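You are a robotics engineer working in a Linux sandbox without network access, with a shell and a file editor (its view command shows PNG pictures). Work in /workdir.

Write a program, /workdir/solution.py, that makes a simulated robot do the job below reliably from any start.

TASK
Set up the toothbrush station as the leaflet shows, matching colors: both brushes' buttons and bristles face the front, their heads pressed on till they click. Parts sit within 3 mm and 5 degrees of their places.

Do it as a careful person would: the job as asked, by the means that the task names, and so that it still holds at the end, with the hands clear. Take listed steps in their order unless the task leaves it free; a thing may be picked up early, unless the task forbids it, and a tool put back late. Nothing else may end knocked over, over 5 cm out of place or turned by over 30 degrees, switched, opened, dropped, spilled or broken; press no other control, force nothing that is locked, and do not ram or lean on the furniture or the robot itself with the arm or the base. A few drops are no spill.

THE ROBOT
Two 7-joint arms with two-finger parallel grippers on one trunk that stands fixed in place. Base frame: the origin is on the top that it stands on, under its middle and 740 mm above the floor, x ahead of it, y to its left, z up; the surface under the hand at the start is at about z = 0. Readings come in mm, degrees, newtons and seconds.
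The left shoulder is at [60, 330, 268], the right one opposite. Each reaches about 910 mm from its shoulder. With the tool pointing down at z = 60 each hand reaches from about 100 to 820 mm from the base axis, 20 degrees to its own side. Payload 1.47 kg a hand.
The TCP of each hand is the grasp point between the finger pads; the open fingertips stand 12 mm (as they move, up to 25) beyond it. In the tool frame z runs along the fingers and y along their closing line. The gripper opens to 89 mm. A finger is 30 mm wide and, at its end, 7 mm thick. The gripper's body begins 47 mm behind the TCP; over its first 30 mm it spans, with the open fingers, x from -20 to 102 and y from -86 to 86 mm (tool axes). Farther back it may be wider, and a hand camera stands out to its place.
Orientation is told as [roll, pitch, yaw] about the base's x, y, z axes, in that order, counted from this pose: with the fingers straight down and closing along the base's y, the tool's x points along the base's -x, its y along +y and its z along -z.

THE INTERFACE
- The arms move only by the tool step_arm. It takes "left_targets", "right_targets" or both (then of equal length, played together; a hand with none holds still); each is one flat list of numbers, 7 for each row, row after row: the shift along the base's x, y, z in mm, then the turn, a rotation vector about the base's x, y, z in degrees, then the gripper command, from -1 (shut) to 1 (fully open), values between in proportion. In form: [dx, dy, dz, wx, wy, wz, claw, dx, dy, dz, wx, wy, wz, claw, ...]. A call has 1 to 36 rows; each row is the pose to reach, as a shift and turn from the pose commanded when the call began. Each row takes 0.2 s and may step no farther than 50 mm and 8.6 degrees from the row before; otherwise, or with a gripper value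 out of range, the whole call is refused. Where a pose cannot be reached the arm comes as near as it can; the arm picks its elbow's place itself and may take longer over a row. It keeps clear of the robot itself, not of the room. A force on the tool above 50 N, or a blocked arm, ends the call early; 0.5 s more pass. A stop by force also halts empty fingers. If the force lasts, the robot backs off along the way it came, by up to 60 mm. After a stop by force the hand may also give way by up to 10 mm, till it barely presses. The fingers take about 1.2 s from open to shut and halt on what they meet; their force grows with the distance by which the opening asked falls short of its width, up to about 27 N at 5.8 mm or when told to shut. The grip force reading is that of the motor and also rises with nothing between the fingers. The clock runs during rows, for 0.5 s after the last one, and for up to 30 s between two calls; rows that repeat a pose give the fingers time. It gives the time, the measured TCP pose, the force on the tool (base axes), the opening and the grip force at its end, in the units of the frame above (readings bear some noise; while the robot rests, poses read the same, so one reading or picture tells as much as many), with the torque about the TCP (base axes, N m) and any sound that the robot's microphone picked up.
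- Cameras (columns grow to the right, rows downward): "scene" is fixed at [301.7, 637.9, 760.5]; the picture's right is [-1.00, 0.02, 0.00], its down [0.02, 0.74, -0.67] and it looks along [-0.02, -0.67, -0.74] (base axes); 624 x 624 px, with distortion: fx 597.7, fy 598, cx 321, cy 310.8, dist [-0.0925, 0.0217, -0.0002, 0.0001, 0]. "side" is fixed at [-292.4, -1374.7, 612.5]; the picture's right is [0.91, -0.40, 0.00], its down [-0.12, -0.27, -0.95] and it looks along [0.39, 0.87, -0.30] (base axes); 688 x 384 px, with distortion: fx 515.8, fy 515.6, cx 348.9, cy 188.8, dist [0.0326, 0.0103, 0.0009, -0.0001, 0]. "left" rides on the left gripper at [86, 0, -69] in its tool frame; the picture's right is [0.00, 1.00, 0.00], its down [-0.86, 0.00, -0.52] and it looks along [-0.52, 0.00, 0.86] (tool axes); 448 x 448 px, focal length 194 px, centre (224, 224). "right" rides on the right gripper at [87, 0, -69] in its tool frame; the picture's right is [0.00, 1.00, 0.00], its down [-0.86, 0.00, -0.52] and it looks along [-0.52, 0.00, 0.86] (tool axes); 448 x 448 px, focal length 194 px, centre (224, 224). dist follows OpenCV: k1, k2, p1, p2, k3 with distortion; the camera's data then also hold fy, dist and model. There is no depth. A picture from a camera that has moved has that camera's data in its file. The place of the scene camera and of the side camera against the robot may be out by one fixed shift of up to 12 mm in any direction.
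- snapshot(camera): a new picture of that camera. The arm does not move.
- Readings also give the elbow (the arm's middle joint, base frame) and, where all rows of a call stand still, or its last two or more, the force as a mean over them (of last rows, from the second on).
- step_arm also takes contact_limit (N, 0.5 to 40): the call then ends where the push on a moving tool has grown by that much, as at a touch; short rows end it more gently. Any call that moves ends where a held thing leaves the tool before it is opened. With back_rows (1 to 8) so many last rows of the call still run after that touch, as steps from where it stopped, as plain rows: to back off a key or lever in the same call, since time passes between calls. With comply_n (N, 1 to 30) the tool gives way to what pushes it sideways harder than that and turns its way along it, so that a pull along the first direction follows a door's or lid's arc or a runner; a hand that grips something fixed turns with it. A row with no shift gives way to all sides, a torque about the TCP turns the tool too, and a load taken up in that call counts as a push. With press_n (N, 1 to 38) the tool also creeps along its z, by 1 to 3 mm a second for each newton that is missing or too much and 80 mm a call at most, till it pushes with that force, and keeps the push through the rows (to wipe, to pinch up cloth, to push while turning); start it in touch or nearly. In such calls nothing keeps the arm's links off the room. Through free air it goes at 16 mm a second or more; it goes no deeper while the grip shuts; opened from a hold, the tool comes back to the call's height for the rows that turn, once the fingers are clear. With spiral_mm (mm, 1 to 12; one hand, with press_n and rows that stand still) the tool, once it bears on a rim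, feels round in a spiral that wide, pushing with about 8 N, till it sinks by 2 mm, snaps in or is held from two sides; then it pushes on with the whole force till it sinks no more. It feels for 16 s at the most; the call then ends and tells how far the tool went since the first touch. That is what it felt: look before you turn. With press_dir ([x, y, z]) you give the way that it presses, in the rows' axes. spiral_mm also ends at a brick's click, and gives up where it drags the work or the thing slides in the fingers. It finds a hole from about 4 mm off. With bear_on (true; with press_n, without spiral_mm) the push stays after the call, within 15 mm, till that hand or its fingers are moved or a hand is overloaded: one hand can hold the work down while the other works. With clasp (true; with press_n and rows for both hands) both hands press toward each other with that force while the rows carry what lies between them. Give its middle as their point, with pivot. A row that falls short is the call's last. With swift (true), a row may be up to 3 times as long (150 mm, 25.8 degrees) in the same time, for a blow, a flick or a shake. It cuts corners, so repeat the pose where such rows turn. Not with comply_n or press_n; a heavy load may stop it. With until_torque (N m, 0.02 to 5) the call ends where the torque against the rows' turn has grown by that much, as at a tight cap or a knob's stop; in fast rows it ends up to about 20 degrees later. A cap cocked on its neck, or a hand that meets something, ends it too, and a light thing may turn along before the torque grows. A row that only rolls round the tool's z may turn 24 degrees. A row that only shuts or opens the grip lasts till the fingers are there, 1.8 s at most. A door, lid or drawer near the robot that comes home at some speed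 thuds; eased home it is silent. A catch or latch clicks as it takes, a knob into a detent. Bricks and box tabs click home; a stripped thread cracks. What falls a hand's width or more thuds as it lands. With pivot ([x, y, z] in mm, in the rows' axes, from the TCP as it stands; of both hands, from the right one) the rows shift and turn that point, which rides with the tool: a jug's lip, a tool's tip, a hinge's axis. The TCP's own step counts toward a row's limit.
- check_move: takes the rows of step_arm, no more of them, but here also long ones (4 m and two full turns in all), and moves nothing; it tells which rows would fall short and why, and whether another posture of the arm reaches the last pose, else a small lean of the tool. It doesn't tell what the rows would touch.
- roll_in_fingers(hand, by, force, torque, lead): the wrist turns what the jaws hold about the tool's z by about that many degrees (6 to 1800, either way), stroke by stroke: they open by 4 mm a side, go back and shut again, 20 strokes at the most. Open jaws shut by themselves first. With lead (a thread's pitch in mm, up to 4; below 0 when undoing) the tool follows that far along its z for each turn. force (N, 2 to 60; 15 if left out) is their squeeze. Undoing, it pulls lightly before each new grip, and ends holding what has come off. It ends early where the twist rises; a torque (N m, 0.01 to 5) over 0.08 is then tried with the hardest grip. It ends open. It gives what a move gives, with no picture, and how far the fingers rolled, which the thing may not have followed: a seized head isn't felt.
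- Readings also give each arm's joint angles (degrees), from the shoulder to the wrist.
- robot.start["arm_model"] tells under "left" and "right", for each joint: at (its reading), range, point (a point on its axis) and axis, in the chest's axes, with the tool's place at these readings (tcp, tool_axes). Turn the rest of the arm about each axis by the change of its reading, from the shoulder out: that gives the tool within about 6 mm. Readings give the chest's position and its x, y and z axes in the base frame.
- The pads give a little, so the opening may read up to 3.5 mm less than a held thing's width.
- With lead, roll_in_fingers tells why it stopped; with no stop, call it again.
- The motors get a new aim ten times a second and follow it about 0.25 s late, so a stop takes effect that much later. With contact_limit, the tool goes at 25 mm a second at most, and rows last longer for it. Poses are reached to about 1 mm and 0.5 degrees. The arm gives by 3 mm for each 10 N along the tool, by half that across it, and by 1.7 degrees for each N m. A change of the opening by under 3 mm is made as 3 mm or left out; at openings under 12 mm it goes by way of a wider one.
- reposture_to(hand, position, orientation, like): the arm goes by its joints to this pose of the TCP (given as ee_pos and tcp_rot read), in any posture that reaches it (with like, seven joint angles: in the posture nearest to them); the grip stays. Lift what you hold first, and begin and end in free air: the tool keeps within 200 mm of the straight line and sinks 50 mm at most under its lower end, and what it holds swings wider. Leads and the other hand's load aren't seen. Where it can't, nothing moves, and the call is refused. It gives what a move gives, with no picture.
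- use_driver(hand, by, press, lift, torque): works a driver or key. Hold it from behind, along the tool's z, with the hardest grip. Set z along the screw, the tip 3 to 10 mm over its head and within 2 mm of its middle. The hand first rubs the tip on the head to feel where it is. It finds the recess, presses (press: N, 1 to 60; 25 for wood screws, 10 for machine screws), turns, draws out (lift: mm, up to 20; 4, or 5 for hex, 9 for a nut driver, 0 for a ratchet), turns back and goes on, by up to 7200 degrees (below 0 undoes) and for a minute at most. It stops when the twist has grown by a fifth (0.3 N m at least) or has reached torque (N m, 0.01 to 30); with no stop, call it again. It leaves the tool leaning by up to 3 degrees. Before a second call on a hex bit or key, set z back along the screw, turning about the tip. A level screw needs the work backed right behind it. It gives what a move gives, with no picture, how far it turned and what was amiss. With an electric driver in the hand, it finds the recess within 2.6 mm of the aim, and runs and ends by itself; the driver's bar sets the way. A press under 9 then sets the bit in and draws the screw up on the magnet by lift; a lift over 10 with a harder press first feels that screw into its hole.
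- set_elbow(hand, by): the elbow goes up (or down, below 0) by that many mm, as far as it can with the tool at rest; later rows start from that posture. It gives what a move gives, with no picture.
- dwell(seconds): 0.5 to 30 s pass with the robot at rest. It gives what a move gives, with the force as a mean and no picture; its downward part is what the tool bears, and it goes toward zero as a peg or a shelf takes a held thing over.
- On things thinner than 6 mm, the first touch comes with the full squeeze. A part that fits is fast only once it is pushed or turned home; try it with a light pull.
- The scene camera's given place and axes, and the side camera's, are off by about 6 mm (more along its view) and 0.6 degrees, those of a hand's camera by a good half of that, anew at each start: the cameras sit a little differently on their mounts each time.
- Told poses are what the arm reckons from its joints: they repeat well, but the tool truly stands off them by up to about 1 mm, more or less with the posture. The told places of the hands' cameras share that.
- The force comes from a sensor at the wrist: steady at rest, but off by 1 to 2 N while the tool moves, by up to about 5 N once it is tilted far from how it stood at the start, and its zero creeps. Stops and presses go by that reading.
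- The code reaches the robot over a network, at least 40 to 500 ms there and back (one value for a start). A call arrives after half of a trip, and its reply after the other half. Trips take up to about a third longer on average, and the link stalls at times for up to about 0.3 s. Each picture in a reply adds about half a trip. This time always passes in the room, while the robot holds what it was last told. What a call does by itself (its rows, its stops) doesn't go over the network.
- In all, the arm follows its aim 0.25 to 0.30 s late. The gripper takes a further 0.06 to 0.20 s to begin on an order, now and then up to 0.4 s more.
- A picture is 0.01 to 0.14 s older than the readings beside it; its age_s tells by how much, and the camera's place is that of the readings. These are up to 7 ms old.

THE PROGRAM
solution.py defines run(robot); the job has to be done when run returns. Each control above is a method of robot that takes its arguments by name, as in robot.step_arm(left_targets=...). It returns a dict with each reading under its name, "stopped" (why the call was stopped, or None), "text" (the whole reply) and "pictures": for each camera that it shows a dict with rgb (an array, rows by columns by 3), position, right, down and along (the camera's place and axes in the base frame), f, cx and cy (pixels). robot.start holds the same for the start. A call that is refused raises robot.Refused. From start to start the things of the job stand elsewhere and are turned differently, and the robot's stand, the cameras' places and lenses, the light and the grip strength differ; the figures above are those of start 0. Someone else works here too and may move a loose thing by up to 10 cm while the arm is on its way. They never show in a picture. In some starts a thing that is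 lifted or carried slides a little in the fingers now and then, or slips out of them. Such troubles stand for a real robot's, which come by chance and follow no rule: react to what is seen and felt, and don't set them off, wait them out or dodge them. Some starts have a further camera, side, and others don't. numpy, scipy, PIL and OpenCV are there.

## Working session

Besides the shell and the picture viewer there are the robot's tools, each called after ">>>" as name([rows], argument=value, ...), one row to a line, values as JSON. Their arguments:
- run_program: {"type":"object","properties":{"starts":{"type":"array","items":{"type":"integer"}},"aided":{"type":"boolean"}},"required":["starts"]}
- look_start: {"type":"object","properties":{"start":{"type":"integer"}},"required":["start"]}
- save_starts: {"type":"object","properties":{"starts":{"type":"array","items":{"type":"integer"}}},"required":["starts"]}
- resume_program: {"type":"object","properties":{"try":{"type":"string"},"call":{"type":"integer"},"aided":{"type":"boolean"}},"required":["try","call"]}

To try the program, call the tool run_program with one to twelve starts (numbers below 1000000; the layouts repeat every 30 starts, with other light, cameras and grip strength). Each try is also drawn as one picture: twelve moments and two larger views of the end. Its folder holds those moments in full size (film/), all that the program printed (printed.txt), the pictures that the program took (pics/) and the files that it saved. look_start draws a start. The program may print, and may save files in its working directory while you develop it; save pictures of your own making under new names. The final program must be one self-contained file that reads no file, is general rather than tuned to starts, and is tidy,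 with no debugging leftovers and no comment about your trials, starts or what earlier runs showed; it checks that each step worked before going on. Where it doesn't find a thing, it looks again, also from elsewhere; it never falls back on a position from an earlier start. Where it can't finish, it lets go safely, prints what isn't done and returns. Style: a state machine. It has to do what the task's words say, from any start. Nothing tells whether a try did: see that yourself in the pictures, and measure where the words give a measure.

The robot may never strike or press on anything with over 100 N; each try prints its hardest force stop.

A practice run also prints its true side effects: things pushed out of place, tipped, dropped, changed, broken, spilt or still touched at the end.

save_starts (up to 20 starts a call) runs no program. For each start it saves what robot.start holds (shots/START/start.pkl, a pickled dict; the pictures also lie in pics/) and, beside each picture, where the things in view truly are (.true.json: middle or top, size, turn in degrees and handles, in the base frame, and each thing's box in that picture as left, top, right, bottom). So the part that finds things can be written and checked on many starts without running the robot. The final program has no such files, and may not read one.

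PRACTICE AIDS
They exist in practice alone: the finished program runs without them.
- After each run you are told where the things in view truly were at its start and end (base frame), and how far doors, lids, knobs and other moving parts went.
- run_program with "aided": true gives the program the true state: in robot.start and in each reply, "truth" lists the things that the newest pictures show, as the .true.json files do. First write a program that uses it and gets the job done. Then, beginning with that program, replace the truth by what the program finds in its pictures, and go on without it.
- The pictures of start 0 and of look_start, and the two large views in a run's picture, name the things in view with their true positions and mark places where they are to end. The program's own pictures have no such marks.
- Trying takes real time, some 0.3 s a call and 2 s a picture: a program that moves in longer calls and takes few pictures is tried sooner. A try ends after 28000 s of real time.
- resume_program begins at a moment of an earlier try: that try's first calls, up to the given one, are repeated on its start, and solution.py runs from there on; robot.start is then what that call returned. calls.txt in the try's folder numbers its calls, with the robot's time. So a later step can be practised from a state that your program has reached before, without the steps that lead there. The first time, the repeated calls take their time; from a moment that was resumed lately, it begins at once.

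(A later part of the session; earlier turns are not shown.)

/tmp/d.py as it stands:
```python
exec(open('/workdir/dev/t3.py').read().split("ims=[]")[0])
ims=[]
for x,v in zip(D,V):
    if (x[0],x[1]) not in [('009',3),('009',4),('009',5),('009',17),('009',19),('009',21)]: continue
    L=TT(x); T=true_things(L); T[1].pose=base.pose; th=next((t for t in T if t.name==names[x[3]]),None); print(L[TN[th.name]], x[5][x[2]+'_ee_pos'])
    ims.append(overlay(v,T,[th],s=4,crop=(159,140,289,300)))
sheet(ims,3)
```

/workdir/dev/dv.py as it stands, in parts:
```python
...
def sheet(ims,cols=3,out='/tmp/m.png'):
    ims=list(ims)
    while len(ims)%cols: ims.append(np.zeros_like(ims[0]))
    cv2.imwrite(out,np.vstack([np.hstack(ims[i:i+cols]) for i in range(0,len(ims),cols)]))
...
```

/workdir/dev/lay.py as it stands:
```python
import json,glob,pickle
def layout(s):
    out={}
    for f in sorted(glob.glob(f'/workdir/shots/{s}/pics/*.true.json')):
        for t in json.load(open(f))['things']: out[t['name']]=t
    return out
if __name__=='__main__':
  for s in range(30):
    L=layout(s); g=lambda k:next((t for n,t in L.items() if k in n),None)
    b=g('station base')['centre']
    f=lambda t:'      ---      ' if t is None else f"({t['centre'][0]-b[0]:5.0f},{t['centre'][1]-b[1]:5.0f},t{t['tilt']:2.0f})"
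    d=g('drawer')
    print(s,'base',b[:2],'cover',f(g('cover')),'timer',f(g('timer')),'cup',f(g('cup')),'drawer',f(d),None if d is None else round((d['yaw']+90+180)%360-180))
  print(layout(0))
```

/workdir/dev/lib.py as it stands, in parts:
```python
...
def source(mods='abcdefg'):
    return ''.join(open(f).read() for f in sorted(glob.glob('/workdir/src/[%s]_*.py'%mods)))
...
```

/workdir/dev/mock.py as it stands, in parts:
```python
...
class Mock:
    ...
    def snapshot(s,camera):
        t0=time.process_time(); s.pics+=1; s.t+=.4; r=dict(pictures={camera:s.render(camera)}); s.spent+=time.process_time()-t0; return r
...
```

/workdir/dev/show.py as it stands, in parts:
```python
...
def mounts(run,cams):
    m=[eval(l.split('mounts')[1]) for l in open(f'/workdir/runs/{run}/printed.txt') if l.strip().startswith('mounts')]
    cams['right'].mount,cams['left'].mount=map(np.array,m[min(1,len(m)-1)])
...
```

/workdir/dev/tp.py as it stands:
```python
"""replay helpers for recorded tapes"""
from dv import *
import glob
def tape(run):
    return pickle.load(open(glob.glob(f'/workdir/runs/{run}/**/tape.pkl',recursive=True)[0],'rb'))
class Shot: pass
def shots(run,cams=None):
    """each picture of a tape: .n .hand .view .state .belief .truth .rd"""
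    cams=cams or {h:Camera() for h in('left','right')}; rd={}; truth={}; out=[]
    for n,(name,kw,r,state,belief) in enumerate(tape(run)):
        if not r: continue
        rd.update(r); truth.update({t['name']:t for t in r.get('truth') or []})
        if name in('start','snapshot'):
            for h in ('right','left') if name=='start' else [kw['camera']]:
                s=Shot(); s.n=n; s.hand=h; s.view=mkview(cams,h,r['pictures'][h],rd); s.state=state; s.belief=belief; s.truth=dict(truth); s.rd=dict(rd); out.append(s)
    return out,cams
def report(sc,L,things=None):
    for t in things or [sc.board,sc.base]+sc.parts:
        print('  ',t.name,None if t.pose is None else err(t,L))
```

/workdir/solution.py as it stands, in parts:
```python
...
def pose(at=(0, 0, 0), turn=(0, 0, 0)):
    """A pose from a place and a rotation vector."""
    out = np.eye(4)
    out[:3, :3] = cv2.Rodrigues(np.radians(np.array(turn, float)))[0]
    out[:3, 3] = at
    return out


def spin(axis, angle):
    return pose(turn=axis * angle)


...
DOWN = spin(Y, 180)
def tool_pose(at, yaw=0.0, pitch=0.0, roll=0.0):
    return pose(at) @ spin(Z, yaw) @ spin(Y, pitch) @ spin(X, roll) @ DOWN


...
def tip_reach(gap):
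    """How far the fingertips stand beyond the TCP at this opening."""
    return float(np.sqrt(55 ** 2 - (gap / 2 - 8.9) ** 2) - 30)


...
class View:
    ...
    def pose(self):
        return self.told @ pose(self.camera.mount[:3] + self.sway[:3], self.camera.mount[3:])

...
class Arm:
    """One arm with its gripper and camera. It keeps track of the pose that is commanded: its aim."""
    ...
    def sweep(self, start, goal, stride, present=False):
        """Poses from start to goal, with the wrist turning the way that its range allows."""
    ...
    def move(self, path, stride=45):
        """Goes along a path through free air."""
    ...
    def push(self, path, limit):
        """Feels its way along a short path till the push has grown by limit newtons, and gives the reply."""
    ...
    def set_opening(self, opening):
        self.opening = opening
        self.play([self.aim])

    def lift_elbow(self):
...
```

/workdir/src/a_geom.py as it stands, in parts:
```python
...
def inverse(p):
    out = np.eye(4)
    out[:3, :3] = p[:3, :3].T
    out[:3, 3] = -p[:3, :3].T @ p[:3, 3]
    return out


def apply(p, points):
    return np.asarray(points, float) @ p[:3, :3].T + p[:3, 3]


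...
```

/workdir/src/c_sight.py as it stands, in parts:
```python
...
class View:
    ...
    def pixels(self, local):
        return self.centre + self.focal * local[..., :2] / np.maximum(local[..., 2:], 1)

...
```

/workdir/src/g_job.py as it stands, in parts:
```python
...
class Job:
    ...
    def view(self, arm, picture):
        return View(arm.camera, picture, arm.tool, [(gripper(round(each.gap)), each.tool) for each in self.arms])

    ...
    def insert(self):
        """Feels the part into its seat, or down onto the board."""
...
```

```bash
cd /workdir/dev; cat lib.py; python lay.py 0 2>/dev/null | head -30; python - <<'E'
import sys; sys.path.insert(0,'/workdir/dev')
from lay import layout
for k,v in layout(0).items(): print(k,v)
E
```

```text
import sys,pickle,glob,json,os
def source(mods='abcdefg'):
    return ''.join(open(f).read() for f in sorted(glob.glob('/workdir/src/[%s]_*.py'%mods)))
def load(mods='abcdefg'):
    g={}; src=source(mods); f='/tmp/sol_%s_%d.py'%(mods,os.getpid()%4)
    open(f,'w').write(src)
    exec(compile(src,f,'exec'),g); return g
0 base [348.0, -30.0] cover (   66, -237,t 0) timer (   96,  317,t 0) cup ( -117,  373,t 0) drawer ( -210,  162,t 7) -130
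1 base [398.0, -30.0] cover (   12, -322,t 0) timer (  -61,  163,t 0) cup ( -131,  340,t 0) drawer ( -203,  221,t 8) 59
2 base [398.0, -30.0] cover (    1, -226,t 0) timer (   81,  238,t 0) cup ( -196,  286,t 0) drawer ( -146,  165,t 0) 0
3 base [398.0, 20.0] cover (   54, -210,t 0) timer (   34,  325,t 0) cup ( -186,  311,t 0) drawer ( -178,  169,t 0) 29
4 base [398.0, 20.0] cover (    9, -316,t 0) timer (   80,  -38,t 0) cup ( -126,  314,t 0) drawer ( -167,  170,t 0) -133
5 base [398.0, -80.0] cover (   17, -183,t 0) timer (  -43,  198,t 0) cup ( -121,  328,t 0) drawer ( -230,  188,t 5) -149
6 base [398.0, -30.0] cover (    3, -234,t 0) timer (   69,  243,t 0) cup ( -214,  257,t15) drawer ( -199,  118,t 0) 173
7 base [348.0, 20.0] cover (   53, -277,t 0) timer (   57,  274,t 0) cup (  -81,  388,t 0) drawer ( -183,  113,t 0) -145
8 base [398.0, -80.0] cover (   79, -117,t 0) timer (   66,  221,t 0) cup ( -149,  294,t 0) drawer ( -240,  189,t 6) -168
9 base [398.0, 70.0] cover (   37, -198,t 0) timer (  -39,  171,t 0) cup ( -183,  279,t 0) drawer ( -146,  165,t 0) 0
10 base [348.0, 20.0] cover (   23, -312,t 0) timer (  -37,  173,t 0) cup ( -150,  318,t 0) drawer ( -209,  150,t 7) 150
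11 base [398.0, 70.0] cover (   59, -217,t 0) timer (   98,   61,t 0) cup (  -87,  319,t 0) drawer ( -211,  177,t 7) 73
12 base [398.0, 70.0] cover (   71, -242,t 0) timer (   62,  -50,t 0) cup ( -154,  272,t 0) drawer ( -208,  159,t 9) 14
13 base [398.0, 70.0] cover (   52, -213,t 0) timer (  -64,  235,t 0) cup ( -101,  363,t 0) drawer ( -170,  163,t 0) -19
14 base [398.0, -30.0] cover (   14, -318,t 0) timer (   93,   19,t 0) cup ( -171,  367,t 0) drawer ( -232,  204,t 6) 43
15 base [348.0, 20.0] cover (  113, -281,t 0) timer (   83,  283,t 0) cup ( -172,  288,t 0) drawer ( -166,  138,t 0) 52
16 base [398.0, -80.0] cover (   45, -194,t 0) timer (  -51,  261,t 0) cup ( -175,  345,t 0) drawer ( -227,  203,t 6) -5
17 base [348.0, 20.0] cover (    9, -303,t 0) timer (   67,   71,t 0) cup ( -187,  264,t 0) drawer ( -146,  165,t 0) 0
18 base [398.0, -30.0] cover (   62, -258,t 0) timer (  -62,  281,t 0) cup ( -257,  264,t92) drawer ( -177,  133,t 0) 173
19 base [348.0, 20.0] cover (   12, -176,t 0) timer (  -36,  256,t 0) cup (  -93,  321,t 0) drawer ( -149,  172,t 0) -98
20 base [398.0, 70.0] cover (   -1, -226,t 0) timer (  104,  234,t 0) cup (  -85,  346,t 0) drawer ( -187,  139,t 0) 39
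21 base [398.0, -80.0] cover (   69, -191,t 0) timer (   86,  -51,t 0) cup ( -186,  327,t 0) drawer ( -205,  178,t 9) 29
22 base [348.0, 20.0] cover (   49, -203,t 0) timer (   67,   59,t 0) cup ( -158,  360,t 0) drawer ( -227,  174,t 5) 119
23 base [398.0, -30.0] cover (   41, -306,t 0) timer (   56,  268,t 0) cup (  -98,  341,t 0) drawer ( -221,  164,t 7) 89
24 base [398.0, 70.0] cover (   91, -296,t 0) timer (   55,  237,t 0) cup ( -132,  372,t 0) drawer ( -180,  165,t 0) -124
25 base [398.0, -30.0] cover (   68, -248,t 0) timer (   71,  236,t 0) cup ( -120,  364,t 0) drawer ( -239,  185,t 5) 71
26 base [398.0, -80.0] cover (   27, -307,t 0) timer (  -62,  303,t 0) cup ( -131,  381,t 0) drawer ( -154,  225,t 0) -92
27 base [398.0, -30.0] cover (   -6, -298,t 0) timer (   58,  229,t 0) cup ( -157,  356,t 0) drawer ( -212,  201,t 7) 54
28 base [398.0, -30.0] cover (   59, -295,t 0) timer (   62,   77,t 0) cup (  -88,  289,t 0) drawer ( -206,  230,t 7) 125
29 base [398.0, -30.0] cover (   25, -312,t 0) timer (   68,   44,t 0) cup ( -121,  363,t 0) drawer ( -232,  224,t 5) 138
blue toothbrush handle {'name': 'blue toothbrush handle', 'centre': [378.0, 240.0, 91.0], 'size': [28.0, 28.0, 165.0], 'yaw': -70.0, 'tilt': 0, 'foot_top_z': [8.0, 173.0], 'box': [333, 159, 341, 204]}
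pink toothbrush handle {'name': 'pink toothbrush handle', 'centre': [378.0, 160.0, 91.0], 'size': [28.0, 28.0, 165.0], 'yaw': -115.0, 'tilt': 0, 'foot_top_z': [8.0, 174.0], 'box': [342, 164, 350, 210]}
green brush head {'name': 'green brush head', 'centre': [306.0, -230.0, 48.0], 'size': [14.0, 18.0, 78.0], 'yaw': -90.0, 'tilt': 0, 'foot_top_z': [9.0, 87.0], 'box': [375, 231, 381, 259]}
yellow brush head {'name': 'yellow brush head', 'centre': [226.0, -230.0, 48.0], 'size': [14.0, 18.0, 78.0], 'yaw': -90.0, 'tilt': 0, 'foot_top_z': [9.0, 87.0], 'box': [348, 236, 355, 264]}
brush head cover {'name': 'brush head cover', 'centre': [414.0, -267.0, 64.0], 'size': [58.0, 58.0, 110.0], 'yaw': 28.0, 'tilt': 0, 'foot_top_z': [9.0, 120.0], 'box': [409, 218, 431, 261]}
upturned gargle cup {'name': 'upturned gargle cup', 'centre': [231.0, 343.0, 48.0], 'size': [56.0, 56.0, 80.0], 'yaw': 135.0, 'tilt': 0, 'foot_top_z': [8.0, 88.0]}
sand timer {'name': 'sand timer', 'centre': [444.0, 287.0, 48.0], 'size': [22.0, 22.0, 80.0], 'yaw': 100.0, 'tilt': 0, 'foot_top_z': [8.0, 88.0], 'box': [349, 176, 351, 198]}
drip drawer {'name': 'drip drawer', 'centre': [138.0, 132.0, 17.0], 'size': [100.0, 96.0, 19.0], 'yaw': 140.0, 'tilt': 7, 'foot_top_z': [0.0, 34.0], 'box': [263, 212, 293, 230]}
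blue brush head {'name': 'blue brush head', 'centre': [226.0, -299.0, 49.0], 'size': [14.0, 18.0, 78.0], 'yaw': -110.0, 'tilt': 0, 'foot_top_z': [9.0, 88.0], 'box': [359, 246, 367, 275]}
pink brush head {'name': 'pink brush head', 'centre': [306.0, -301.0, 49.0], 'size': [14.0, 18.0, 78.0], 'yaw': -65.0, 'tilt': 0, 'foot_top_z': [9.0, 88.0], 'box': [388, 240, 394, 269]}
toothbrush station base {'name': 'toothbrush station base', 'centre': [348.0, -30.0, 34.0], 'size': [260.0, 100.0, 50.0], 'yaw': -90.0, 'tilt': 0, 'foot_top_z': [9.0, 59.0], 'box': [333, 208, 394, 248]}
toothbrush station leaflet {'name': 'toothbrush station leaflet', 'centre': [590.0, -49.0, 133.0], 'size': [420.0, 193.0, 265.0], 'yaw': -90.0, 'tilt': 0, 'foot_top_z': [0.0, 265.0], 'box': [376, 131, 496, 253]}
toothbrush board {'name': 'toothbrush board', 'centre': [308.0, -30.0, 11.0], 'size': [780.0, 320.0, 21.0], 'yaw': -90.0, 'tilt': 0, 'foot_top_z': [0.0, 23.0], 'box': [272, 192, 467, 304]}
```

View /tmp/m1.png

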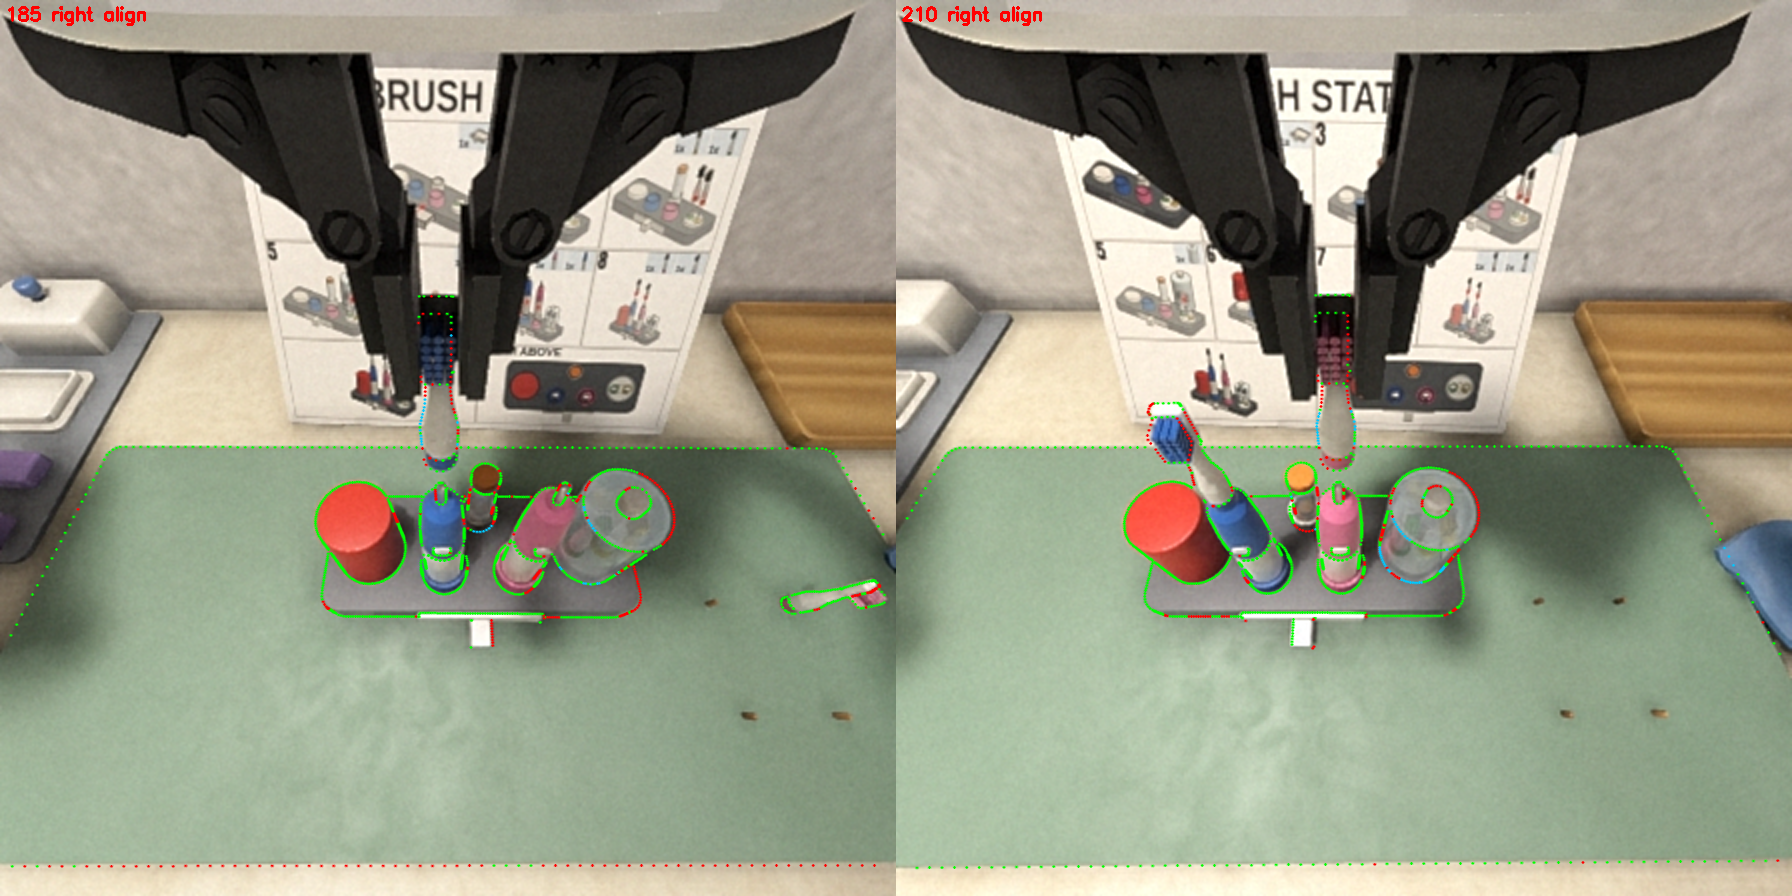

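```bash
cd /workdir/dev; cat > exp1.py <<'E'


import pickle
np.set_printoptions(precision=1, suppress=True, linewidth=220)
class Tape:
    def __init__(s,robot):
        s.r=robot; s.Refused=robot.Refused; s.truth={}; s.state=''
        s.start=dict(robot.start); s.start['pictures']={k:v for k,v in robot.start['pictures'].items() if k in('left','right')}
        s.calls=[('start',{},s.start,'',None)]; s.see(s.start)
    def see(s,r): s.truth.update({t['name']:t for t in r.get('truth') or []})
    def __getattr__(s,name):
        def call(**kw):
            r=getattr(s.r,name)(**kw); s.calls.append((name,kw,r,s.state,None)); s.see(r); return r
        return call
def run(robot):
    tape=Tape(robot)
    try: exp(tape)
    except Exception:
        import traceback; print(traceback.format_exc())
    pickle.dump(tape.calls,open('tape.pkl','wb'))
def exp(tape):
    rd=dict(tape.start); R,L=Arm(tape,rd,'right',-1),Arm(tape,rd,'left',1)
    def go(a,goal,z=230):
        path=[raised(t,max(0,z-t[2,3])) for t in a.sweep(a.aim,goal,45,True)]; a.move([path[0],*path,goal]); a.lift_elbow()
    def raised(t,by): return pose(Z*by)@t
    def say(tag,a,*names):
        print(len(tape.calls)-1,tag,'tool',rd[a.name+'_ee_pos'],rd[a.name+'_tcp_rot'],'gap',a.gap,'F',rd[a.name+'_contact_force'],*[(n,tape.truth[n]['centre'],tape.truth[n]['yaw'],tape.truth[n]['tilt']) for n in names])
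    def pic(a,tag): tape.state=tag; tape.snapshot(camera=a.name); print('   picture',len(tape.calls)-1,tag)
    def head(n):
        t=tape.truth[n]; y=t['yaw']+90; return pose(np.array(t['centre'])*(1,1,0)+(0,0,8.6),Z*y)@pose((2,0,0))
    go(L,tool_pose((330,470,380),50),300)
    base=pose((348,-30,8.6))
    for n,y,e,yaw in(('green brush head',-80,8,-90),('yellow brush head',-104,-4,-90)):
        grip=pose((-4.2,0,70))@spin(Z,yaw)@DOWN@pose(Z*(8-tip_reach(13.6))); t=head(n)@spin(Z,e)@grip
        R.opening=30; go(R,raised(t,75)); pic(R,'look'); R.move([raised(t,25)]); R.push([t],6); say('down',R,n)
        R.set_opening(0); say('shut',R,n); R.move([raised(R.aim,50)],25); say('lifted',R,n)
        end=base@pose((0,y,34))@grip; go(R,raised(end,42),180); pic(R,'held'); say('hover',R,n)
        R.push([raised(end,-5)],6); say('in',R,n,'green brush head'); R.set_opening(26); say('open',R,n,'green brush head'); R.move([raised(R.aim,72)],25); pic(R,'verify'); say('out',R,n,'green brush head')
    n='blue brush head'; grip=pose((0,0,70))@DOWN@pose(Z*(13-tip_reach(11))); t=head(n)@spin(Z,8)@grip
    R.opening=27; go(R,raised(t,75)); R.move([raised(t,30)]); R.push([t],6); say('down',R,n); R.set_opening(0); say('shut',R,n); R.move([raised(R.aim,50)],25); say('lifted',R,n)
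    go(R,tool_pose((230,-130,190),0),190); say('carried',R,n); R.set_opening(40); R.move([raised(R.aim,40)]); pic(R,'fallen'); say('dropped',R,n)
    n='pink brush head'; grip=pose((-4.2,0,70))@spin(Z,-90)@DOWN@pose(Z*(13-tip_reach(13.6))); t=head(n)@spin(Z,-14)@grip
    R.opening=30; go(R,raised(t,75)); R.move([raised(t,30)]); R.push([t],6); say('down',R,n); R.set_opening(0); say('shut',R,n); R.move([raised(R.aim,50)],25); say('lifted',R,n)
    go(R,tool_pose((300,-340,170),-60,10),170); say('carried',R,n); R.set_opening(40); R.move([raised(R.aim,40)]); pic(R,'fallen'); say('dropped',R,n)
    n='brush head cover'; c=np.array(tape.truth[n]['centre'])*(1,1,0); t=tool_pose(c+(0,0,131),-20)
    R.opening=34; go(R,raised(t,75)); R.push([t],6); R.set_opening(0); R.move([raised(R.aim,50)],25); go(R,tool_pose((380,-250,200),-20,25),200); R.set_opening(50); R.move([raised(R.aim,40)]); pic(R,'fallen'); say('dropped',R,n)
    go(R,tool_pose((330,-470,380),-50),300)
    n='sand timer'; c=np.array(tape.truth[n]['centre'])*(1,1,0); t=tool_pose(c+(0,0,92),130)
    L.opening=38; go(L,raised(t,60),260); L.push([t],6); L.set_opening(0); L.move([raised(L.aim,150)],25); go(L,tool_pose((330,330,170),130,15),270); L.set_opening(50); L.move([raised(L.aim,80)]); pic(L,'fallen'); say('dropped',L,n)
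    n='pink toothbrush handle'; c=np.array(tape.truth[n]['centre'])*(1,1,0); t=tool_pose(c+(0,0,149),15)
    L.opening=40; go(L,raised(t,60),260); L.push([t],6); L.set_opening(0); L.move([raised(L.aim,60)],25); go(L,tool_pose((300,180,200),15,-15),210); L.set_opening(60); L.move([raised(L.aim,80)]); pic(L,'fallen'); say('dropped',L,n)
    go(L,tool_pose((330,150,350),10),300); go(R,tool_pose((330,-210,350),0),300)
    for n,t in tape.truth.items(): print(t)
E
python -c "
from lib import *
open('/workdir/solution.py','w').write(source('abcde')+open('exp1.py').read())"; python -c "import ast;ast.parse(open('/workdir/solution.py').read())"
```

```text
(no output)
```

>>> run_program(starts=[0], aided=true)

```text
start 0: the program ran to its end; ended at 145 s after 70 calls; force stops 0; side effects: none; picture: runs/018_start0/film.png
truly, at the start (base frame, mm): blue toothbrush handle middle [378.0, 240.0, 91.0], turned -70.0 degrees; pink toothbrush handle middle [378.0, 160.0, 91.0], turned -115.0 degrees; green brush head middle [306.0, -230.0, 48.0], turned -90.0 degrees; yellow brush head middle [226.0, -230.0, 48.0], turned -90.0 degrees; brush head cover middle [414.0, -267.0, 64.0], turned 28.0 degrees; upturned gargle cup middle [231.0, 343.0, 48.0], turned 135.0 degrees; sand timer middle [444.0, 287.0, 48.0], turned 100.0 degrees; drip drawer middle [138.0, 132.0, 17.0], turned 140.0 degrees; blue brush head middle [226.0, -299.0, 49.0], turned -110.0 degrees; pink brush head middle [306.0, -301.0, 49.0], turned -65.0 degrees; toothbrush station base middle [348.0, -30.0, 34.0], turned -90.0 degrees; toothbrush station leaflet middle [590.0, -49.0, 133.0], turned -90.0 degrees; toothbrush board middle [308.0, -30.0, 11.0], turned -90.0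 degrees
truly, at the end (base frame, mm): blue toothbrush handle middle [378.0, 240.0, 91.0], turned -70.0 degrees; pink toothbrush handle middle [323.0, 188.0, 91.0], turned -120.0 degrees; green brush head middle [346.0, -110.0, 82.0], turned -90.0 degrees; yellow brush head middle [346.0, -134.0, 82.0], turned -90.0 degrees; brush head cover middle [355.0, -240.0, 64.0], turned 26.0 degrees; upturned gargle cup middle [231.0, 343.0, 48.0], turned 135.0 degrees; sand timer middle [374.0, 364.0, 18.0], turned -80.0 degrees; drip drawer middle [137.0, 132.0, 17.0], turned 140.0 degrees; blue brush head middle [230.0, -128.0, 48.0], turned -131.0 degrees; pink brush head middle [323.0, -323.0, 18.0], turned -56.0 degrees; toothbrush station base middle [348.0, -30.0, 34.0], turned -90.0 degrees; toothbrush board middle [308.0, -30.0, 11.0], turned -90.0 degrees; toothbrush station leaflet middle [590.0, -49.0, 133.0], turned -90.0 degrees; lavender guest soap middle [367.0, 430.0, 19.0], turned -86.0 degrees; lavender guest soap middle [433.0, 430.0, 19.0], turned -93.0 degrees
-90.0, 'tilt': 0, 'foot_top_z': [43.0, 121.0]}
{'name': 'brush head cover', 'centre': [355.0, -240.0, 64.0], 'size': [58.0, 58.0, 110.0], 'yaw': 26.0, 'tilt': 0, 'foot_top_z': [9.0, 120.0]}
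{'name': 'upturned gargle cup', 'centre': [231.0, 343.0, 48.0], 'size': [56.0, 56.0, 80.0], 'yaw': 135.0, 'tilt': 0, 'foot_top_z': [8.0, 88.0]}
{'name': 'sand timer', 'centre': [374.0, 364.0, 18.0], 'size': [22.0, 22.0, 80.0], 'yaw': -80.0, 'tilt': 94, 'foot_top_z': [1.0, 34.0]}
{'name': 'drip drawer', 'centre': [137.0, 132.0, 17.0], 'size': [100.0, 96.0, 19.0], 'yaw': 140.0, 'tilt': 7, 'foot_top_z': [0.0, 34.0]}
{'name': 'blue brush head', 'centre': [230.0, -128.0, 48.0], 'size': [14.0, 18.0, 78.0], 'yaw': -131.0, 'tilt': 0, 'foot_top_z': [9.0, 87.0]}
{'name': 'pink brush head', 'centre': [323.0, -323.0, 18.0], 'size': [14.0, 18.0, 78.0], 'yaw': -56.0, 'tilt': 91, 'foot_top_z': [6.0, 29.0]}
{'name': 'toothbrush station base', 'centre': [348.0, -30.0, 34.0], 'size': [260.0, 100.0, 50.0], 'yaw': -90.0, 'tilt': 0, 'foot_top_z': [9.0, 59.0]}
{'name': 'toothbrush station leaflet', 'centre': [590.0, -49.0, 133.0], 'size': [420.0, 193.0, 265.0], 'yaw': -90.0, 'tilt': 0, 'foot_top_z': [0.0, 265.0]}
{'name': 'toothbrush board', 'centre': [308.0, -30.0, 11.0], 'size': [780.0, 320.0, 21.0], 'yaw': -90.0, 'tilt': 0, 'foot_top_z': [0.0, 23.0]}
{'name': 'lavender guest soap', 'centre': [433.0, 430.0, 19.0], 'size': [46.0, 34.0, 22.0], 'yaw': -93.0, 'tilt': 0, 'foot_top_z': [8.0, 30.0]}
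{'name': 'bamboo drain grid', 'centre': [400.0, 528.0, 19.0], 'size': [100.0, 56.0, 22.0], 'yaw': -2.0, 'tilt': 0, 'foot_top_z': [8.0, 30.0]}
{'name': 'blue guest towel', 'centre': [299.0, -552.0, 22.0], 'corners': [[180.0, -518.0, 26.0], [167.0, -589.0, 35.0], [410.0, -631.0, 19.0], [352.0, -404.0, 12.0]], 'top_z': 79.0, 'own_corners': [[375.0, -650.0, 3.0], [279.0, -586.0, 3.0], [167.0, -589.0, 35.0], [352.0, -404.0, 12.0]], 'lies_open': 0.3}
{'name': 'bamboo towel tray', 'centre': [578.0, -530.0, 14.0], 'size': [300.0, 220.0, 28.0], 'yaw': -90.0, 'tilt': 0, 'foot_top_z': [0.0, 28.0]}
{'name': 'china soap dish', 'centre': [525.0, 480.0, 18.0], 'size': [130.0, 86.0, 20.0], 'yaw': -90.0, 'tilt': 0, 'foot_top_z': [8.0, 28.0]}
{'name': 'soap board', 'centre': [513.0, 480.0, 4.0], 'size': [190.0, 340.0, 8.0], 'yaw': -90.0, 'tilt': 0, 'foot_top_z': [0.0, 8.0]}
{'name': 'china soap dish cover', 'centre': [638.0, 480.0, 47.0], 'size': [123.0, 79.0, 78.0], 'yaw': -90.0, 'tilt': 0, 'foot_top_z': [8.0, 86.0]}
```

```bash
cd /workdir; head -60 runs/018_start0/printed.txt | cut -c1-260
```

```text
   picture 3 look
5 down tool [303.8, -230.4, 95.9] [0.0, 0.0, -82.1] gap 30.0 F [0.0, 0.1, 0.0] ('green brush head', [306.0, -230.0, 48.0], -90.0, 0)
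6 shut tool [303.8, -230.4, 96.0] [0.0, 0.0, -82.1] gap 14.1 F [0.1, 0.0, 0.4] ('green brush head', [305.0, -229.0, 48.0], -82.0, 2)
7 lifted tool [303.5, -230.8, 145.6] [0.0, 0.0, -82.1] gap 14.1 F [-0.5, 0.3, -0.1] ('green brush head', [305.0, -229.0, 98.0], -82.0, 2)
   picture 9 held
9 hover tool [343.8, -109.3, 171.7] [-0.1, 0.3, -89.7] gap 14.1 F [0.2, 0.1, -0.1] ('green brush head', [345.0, -108.0, 124.0], -89.0, 2)
10 in tool [344.8, -110.0, 129.5] [-0.2, 0.2, -89.8] gap 14.1 F [-0.1, -0.1, 1.0] ('green brush head', [346.0, -109.0, 82.0], -89.0, 2) ('green brush head', [346.0, -109.0, 82.0], -89.0, 2)
11 open tool [344.7, -109.9, 129.4] [-0.2, -0.2, -89.8] gap 26.0 F [0.0, 0.3, 0.0] ('green brush head', [346.0, -110.0, 82.0], -90.0, 1) ('green brush head', [346.0, -110.0, 82.0], -90.0, 1)
   picture 13 verify
13 out tool [344.1, -110.3, 201.3] [-0.1, -0.2, -89.8] gap 26.0 F [0.2, 0.0, -0.1] ('green brush head', [346.0, -110.0, 82.0], -90.0, 1) ('green brush head', [346.0, -110.0, 82.0], -90.0, 1)
   picture 15 look
17 down tool [223.7, -229.6, 95.8] [0.1, -0.1, -94.1] gap 30.0 F [0.3, 0.2, 0.1] ('yellow brush head', [226.0, -230.0, 48.0], -90.0, 0)
18 shut tool [223.7, -229.5, 95.8] [0.1, 0.0, -94.1] gap 14.1 F [0.1, 0.1, -0.1] ('yellow brush head', [225.0, -230.0, 48.0], -95.0, 0)
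19 lifted tool [223.7, -229.7, 145.6] [0.1, -0.1, -94.1] gap 14.1 F [0.0, -0.2, 0.0] ('yellow brush head', [225.0, -231.0, 99.0], -95.0, 1)
   picture 21 held
21 hover tool [343.8, -134.1, 171.7] [0.0, 0.2, -89.8] gap 14.1 F [0.0, 0.1, 0.1] ('yellow brush head', [345.0, -135.0, 125.0], -91.0, 1)
22 in tool [344.0, -133.6, 129.1] [0.1, 0.3, -89.7] gap 14.1 F [0.6, 1.1, 0.7] ('yellow brush head', [346.0, -135.0, 82.0], -91.0, 1) ('green brush head', [346.0, -110.0, 82.0], -90.0, 0)
23 open tool [343.9, -133.8, 128.9] [0.0, -0.2, -89.8] gap 26.0 F [0.0, 0.1, 0.1] ('yellow brush head', [346.0, -134.0, 82.0], -90.0, 0) ('green brush head', [346.0, -110.0, 82.0], -90.0, 0)
   picture 25 verify
25 out tool [343.7, -134.0, 201.0] [-0.1, 0.0, -90.2] gap 26.0 F [0.0, -0.1, 0.1] ('yellow brush head', [346.0, -134.0, 82.0], -90.0, 0) ('green brush head', [346.0, -110.0, 82.0], -90.0, 0)
28 down tool [228.7, -299.3, 90.5] [0.0, -0.1, -11.9] gap 26.0 F [0.1, 0.2, 0.2] ('blue brush head', [226.0, -299.0, 49.0], -110.0, 0)
29 shut tool [228.7, -299.4, 90.5] [0.0, -0.1, -11.9] gap 11.5 F [0.1, 0.1, 0.1] ('blue brush head', [226.0, -298.0, 49.0], -109.0, 0)
30 lifted tool [228.4, -299.7, 140.5] [0.0, -0.1, -11.9] gap 11.5 F [0.0, 0.4, 0.0] ('blue brush head', [226.0, -299.0, 98.0], -108.0, 0)
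31 carried tool [230.4, -129.5, 189.4] [0.0, 0.3, -0.3] gap 11.5 F [0.0, 0.2, -0.2] ('blue brush head', [228.0, -130.0, 148.0], -84.0, 1)
   picture 34 fallen
34 dropped tool [230.1, -129.5, 230.2] [0.1, 0.3, 0.2] gap 39.9 F [0.0, -0.1, 0.0] ('blue brush head', [231.0, -128.0, 48.0], -131.0, 1)
37 down tool [304.1, -301.1, 90.4] [-0.2, -0.2, -79.0] gap 30.0 F [0.0, 0.1, 0.0] ('pink brush head', [306.0, -301.0, 49.0], -65.0, 0)
38 shut tool [304.3, -301.1, 90.6] [-0.1, -0.2, -79.0] gap 15.5 F [0.8, 0.0, 0.2] ('pink brush head', [305.0, -301.0, 49.0], -66.0, 0)
39 lifted tool [303.7, -301.2, 140.8] [-0.2, -0.2, -79.0] gap 15.5 F [0.1, 0.1, -0.1] ('pink brush head', [305.0, -301.0, 99.0], -67.0, 0)
40 carried tool [300.6, -340.3, 170.2] [0.0, 10.2, -60.3] gap 15.5 F [0.1, 0.3, -0.1] ('pink brush head', [298.0, -333.0, 129.0], -48.0, 10)
   picture 43 fallen
43 dropped tool [300.2, -339.8, 210.0] [0.1, 10.1, -60.3] gap 39.9 F [0.2, 0.0, 0.0] ('pink brush head', [322.0, -323.0, 18.0], -56.0, 91)
   picture 51 fallen
51 dropped tool [380.1, -250.6, 239.4] [0.0, 25.0, -20.0] gap 50.4 F [0.1, -0.1, 0.1] ('brush head cover', [355.0, -240.0, 64.0], 26.0, 0)
   picture 60 fallen
60 dropped tool [330.0, 329.9, 249.3] [-0.1, 14.9, 130.0] gap 50.4 F [0.1, 0.3, -0.1] ('sand timer', [374.0, 364.0, 18.0], -80.0, 93)
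   picture 68 fallen
68 dropped tool [299.6, 180.4, 279.7] [-0.1, -14.8, 15.1] gap 60.5 F [-0.1, 0.4, -0.1] ('pink toothbrush handle', [323.0, 188.0, 91.0], -120.0, 0)
{'name': 'blue toothbrush handle', 'centre': [378.0, 240.0, 91.0], 'size': [28.0, 28.0, 165.0], 'yaw': -70.0, 'tilt': 0, 'foot_top_z': [8.0, 173.0]}
{'name': 'pink toothbrush handle', 'centre': [323.0, 188.0, 91.0], 'size': [28.0, 28.0, 165.0], 'yaw': -120.0, 'tilt': 0, 'foot_top_z': [8.0, 173.0]}
{'name': 'green brush head', 'centre': [346.0, -110.0, 82.0], 'size': [14.0, 18.0, 78.0], 'yaw': -90.0, 'tilt': 0, 'foot_top_z': [43.0, 121.0]}
{'name': 'yellow brush head', 'centre': [346.0, -134.0, 82.0], 'size': [14.0, 18.0, 78.0], 'yaw': -90.0, 'tilt': 0, 'foot_top_z': [43.0, 121.0]}
{'name': 'brush head cover', 'centre': [355.0, -240.0, 64.0], 'size': [58.0, 58.0, 110.0], 'yaw': 26.0, 'tilt': 0, 'foot_top_z': [9.0, 120.0]}
{'name': 'upturned gargle cup', 'centre': [231.0, 343.0, 48.0], 'size': [56.0, 56.0, 80.0], 'yaw': 135.0, 'tilt': 0, 'foot_top_z': [8.0, 88.0]}
{'name': 'sand timer', 'centre': [374.0, 364.0, 18.0], 'size': [22.0, 22.0, 80.0], 'yaw': -80.0, 'tilt': 94, 'foot_top_z': [1.0, 34.0]}
{'name': 'drip drawer', 'centre': [137.0, 132.0, 17.0], 'size': [100.0, 96.0, 19.0], 'yaw': 140.0, 'tilt': 7, 'foot_top_z': [0.0, 34.0]}
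{'name': 'blue brush head', 'centre': [230.0, -128.0, 48.0], 'size': [14.0, 18.0, 78.0], 'yaw': -131.0, 'tilt': 0, 'foot_top_z': [9.0, 87.0]}
{'name': 'pink brush head', 'centre': [323.0, -323.0, 18.0], 'size': [14.0, 18.0, 78.0], 'yaw': -56.0, 'tilt': 91, 'foot_top_z': [6.0, 29.0]}
{'name': 'toothbrush station base', 'centre': [348.0, -30.0, 34.0], 'size': [260.0, 100.0, 50.0], 'yaw': -90.0, 'tilt': 0, 'foot_top_z': [9.0, 59.0]}
{'name': 'toothbrush station leaflet', 'centre': [590.0, -49.0, 133.0], 'size': [420.0, 193.0, 265.0], 'yaw': -90.0, 'tilt': 0, 'foot_top_z': [0.0, 265.0]}
{'name': 'toothbrush board', 'centre': [308.0, -30.0, 11.0], 'size': [780.0, 320.0, 21.0], 'yaw': -90.0, 'tilt': 0, 'foot_top_z': [0.0, 23.0]}
{'name': 'lavender guest soap', 'centre': [433.0, 430.0, 19.0], 'size': [46.0, 34.0, 22.0], 'yaw': -93.0, 'tilt': 0, 'foot_top_z': [8.0, 30.0]}
{'name': 'bamboo drain grid', 'centre': [400.0, 528.0, 19.0], 'size': [100.0, 56.0, 22.0], 'yaw': -2.0, 'tilt': 0, 'foot_top_z': [8.0, 30.0]}
{'name': 'blue guest towel', 'centre': [299.0, -552.0, 22.0], 'corners': [[180.0, -518.0, 26.0], [167.0, -589.0, 35.0], [410.0, -631.0, 19.0], [352.0, -404.0, 12.0]], 'top_z': 79.0, 'own_corners': [[375.0, -650.0, 3.0], [279.0, -586.0, 3.0], [167.0, -589.0, 35
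{'name': 'bamboo towel tray', 'centre': [578.0, -530.0, 14.0], 'size': [300.0, 220.0, 28.0], 'yaw': -90.0, 'tilt': 0, 'foot_top_z': [0.0, 28.0]}
{'name': 'china soap dish', 'centre': [525.0, 480.0, 18.0], 'size': [130.0, 86.0, 20.0], 'yaw': -90.0, 'tilt': 0, 'foot_top_z': [8.0, 28.0]}
{'name': 'soap board', 'centre': [513.0, 480.0, 4.0], 'size': [190.0, 340.0, 8.0], 'yaw': -90.0, 'tilt': 0, 'foot_top_z': [0.0, 8.0]}
{'name': 'china soap dish cover', 'centre': [638.0, 480.0, 47.0], 'size': [123.0, 79.0, 78.0], 'yaw': -90.0, 'tilt': 0, 'foot_top_z': [8.0, 86.0]}
```

```bash
cd /workdir/dev; cat > t20.py <<'E'
from show import *
S,cams=shots('018_start0'); mounts('017_start0',cams)
ims=[]
for s in S:
    if s.n in (3,9,13,15,21,25):
        im=np.ascontiguousarray(cv2.resize(s.view.rgb[::-1,::-1,::-1].astype(np.uint8)[90:350,94:354],None,fx=2.5,fy=2.5,interpolation=cv2.INTER_CUBIC)); cv2.putText(im,f'{s.n} {s.state}',(5,20),0,.6,(0,0,255),2); ims.append(im)
sheet(ims,3)
E
OMP_NUM_THREADS=1 python t20.py
```

```text
(no output)
```

View /tmp/m.png

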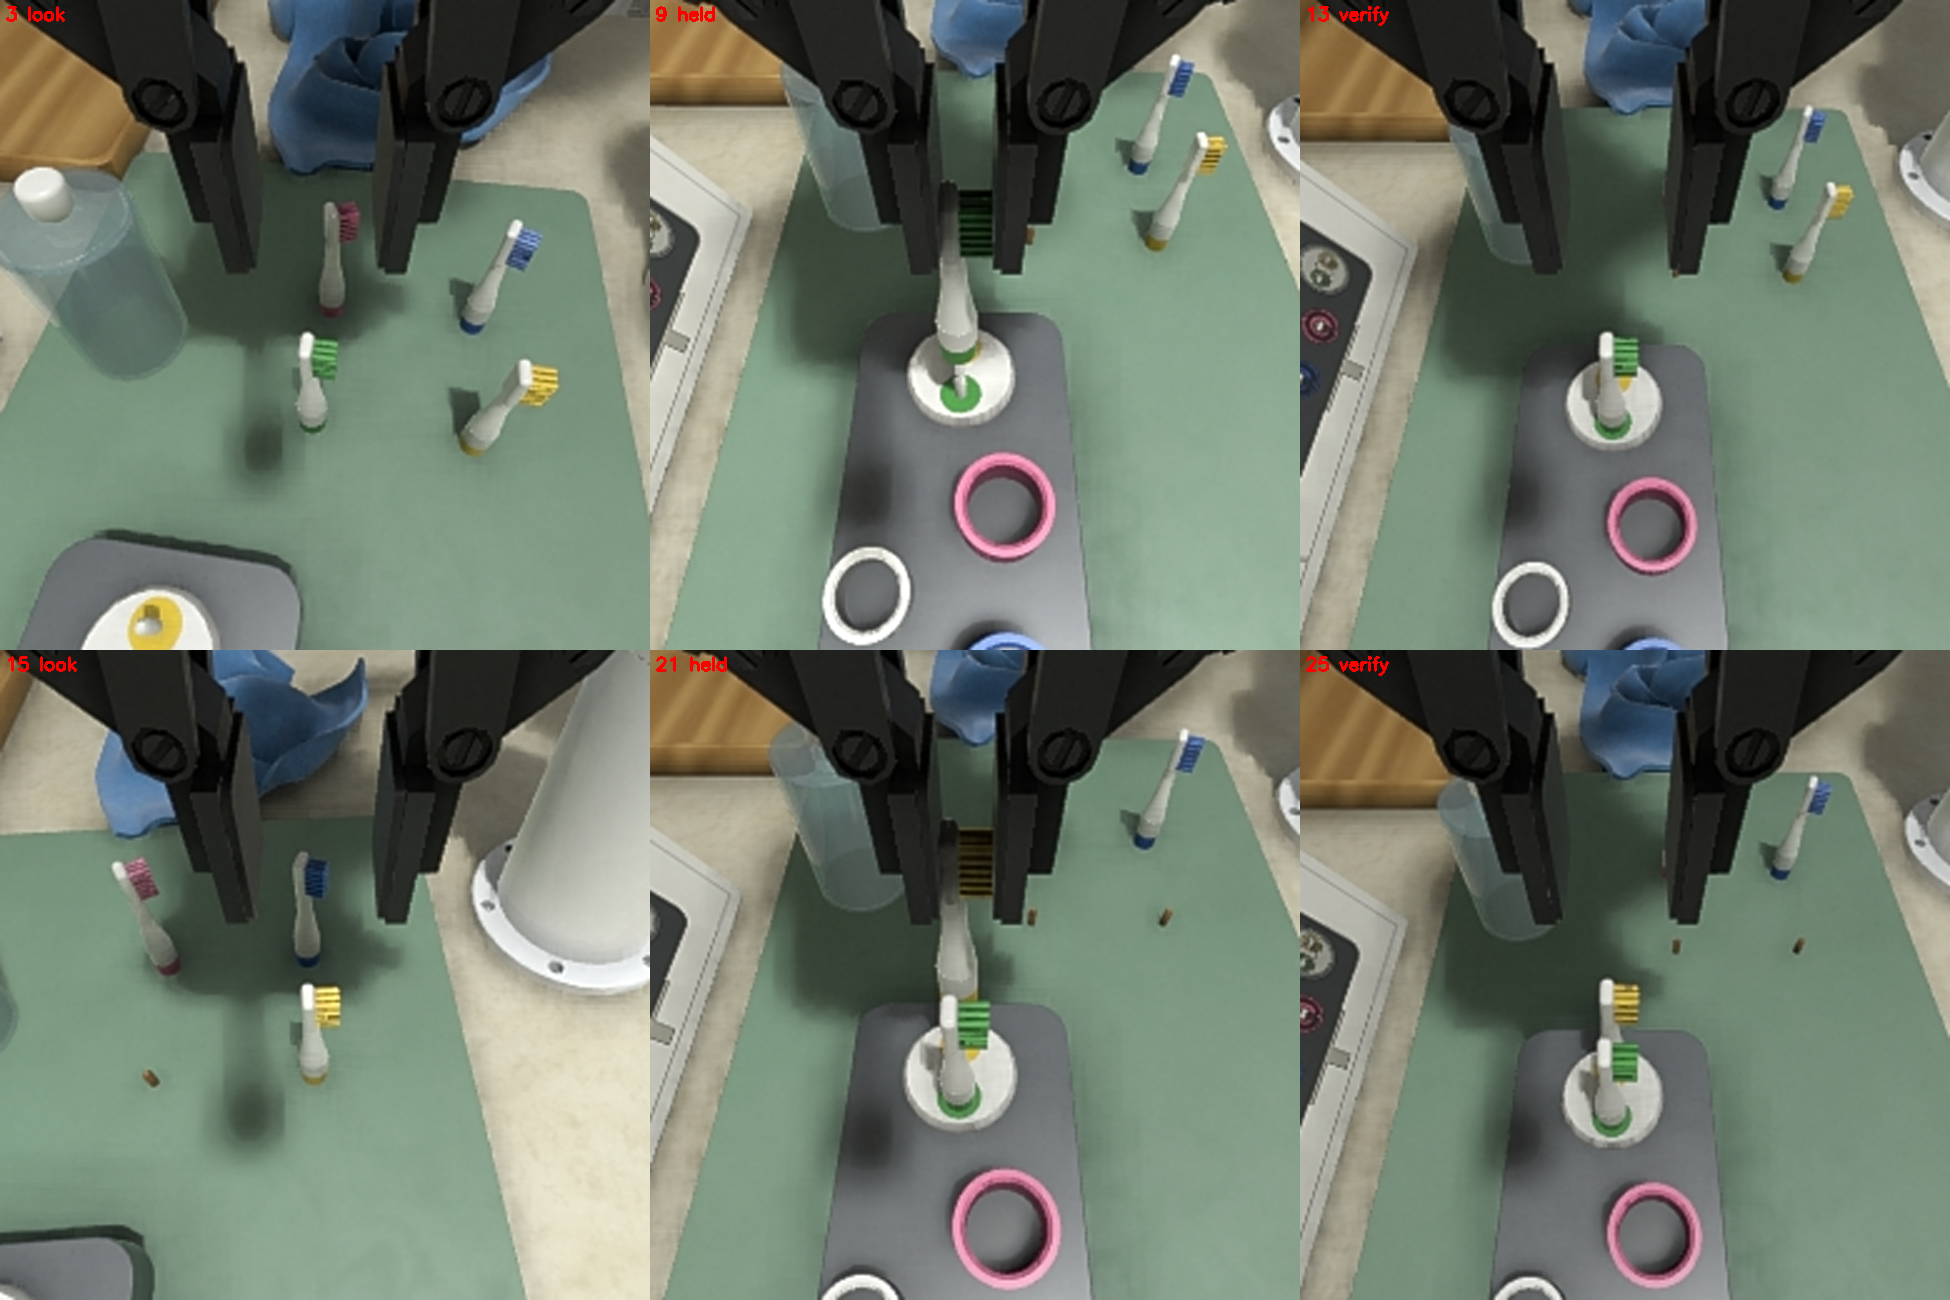

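```bash
cd /workdir/dev; cat > t20.py <<'E'
from show import *
S,cams=shots('018_start0'); mounts('017_start0',cams)
ims=[]
for s in S:
    for n,name in((43,'pink brush head'),(51,'pink brush head'),(60,'sand timer'),(68,'sand timer'),(68,'pink toothbrush handle'),(0,'sand timer')):
        if s.n==n and (n or s.hand=='left'):
            c=s.view.pixels(apply(inverse(s.view.pose),s.truth[name]['centre'])).astype(int); c=np.clip(c,55,393)
            im=np.ascontiguousarray(cv2.resize(s.view.rgb[c[1]-55:c[1]+55,c[0]-55:c[0]+55][::-1,::-1,::-1].astype(np.uint8),None,fx=5,fy=5,interpolation=cv2.INTER_CUBIC)); cv2.putText(im,f'{s.n} {s.state}',(5,20),0,.6,(0,0,255),2); ims.append(im)
sheet(ims,3)
E
OMP_NUM_THREADS=1 python t20.py
```

```text
(no output)
```

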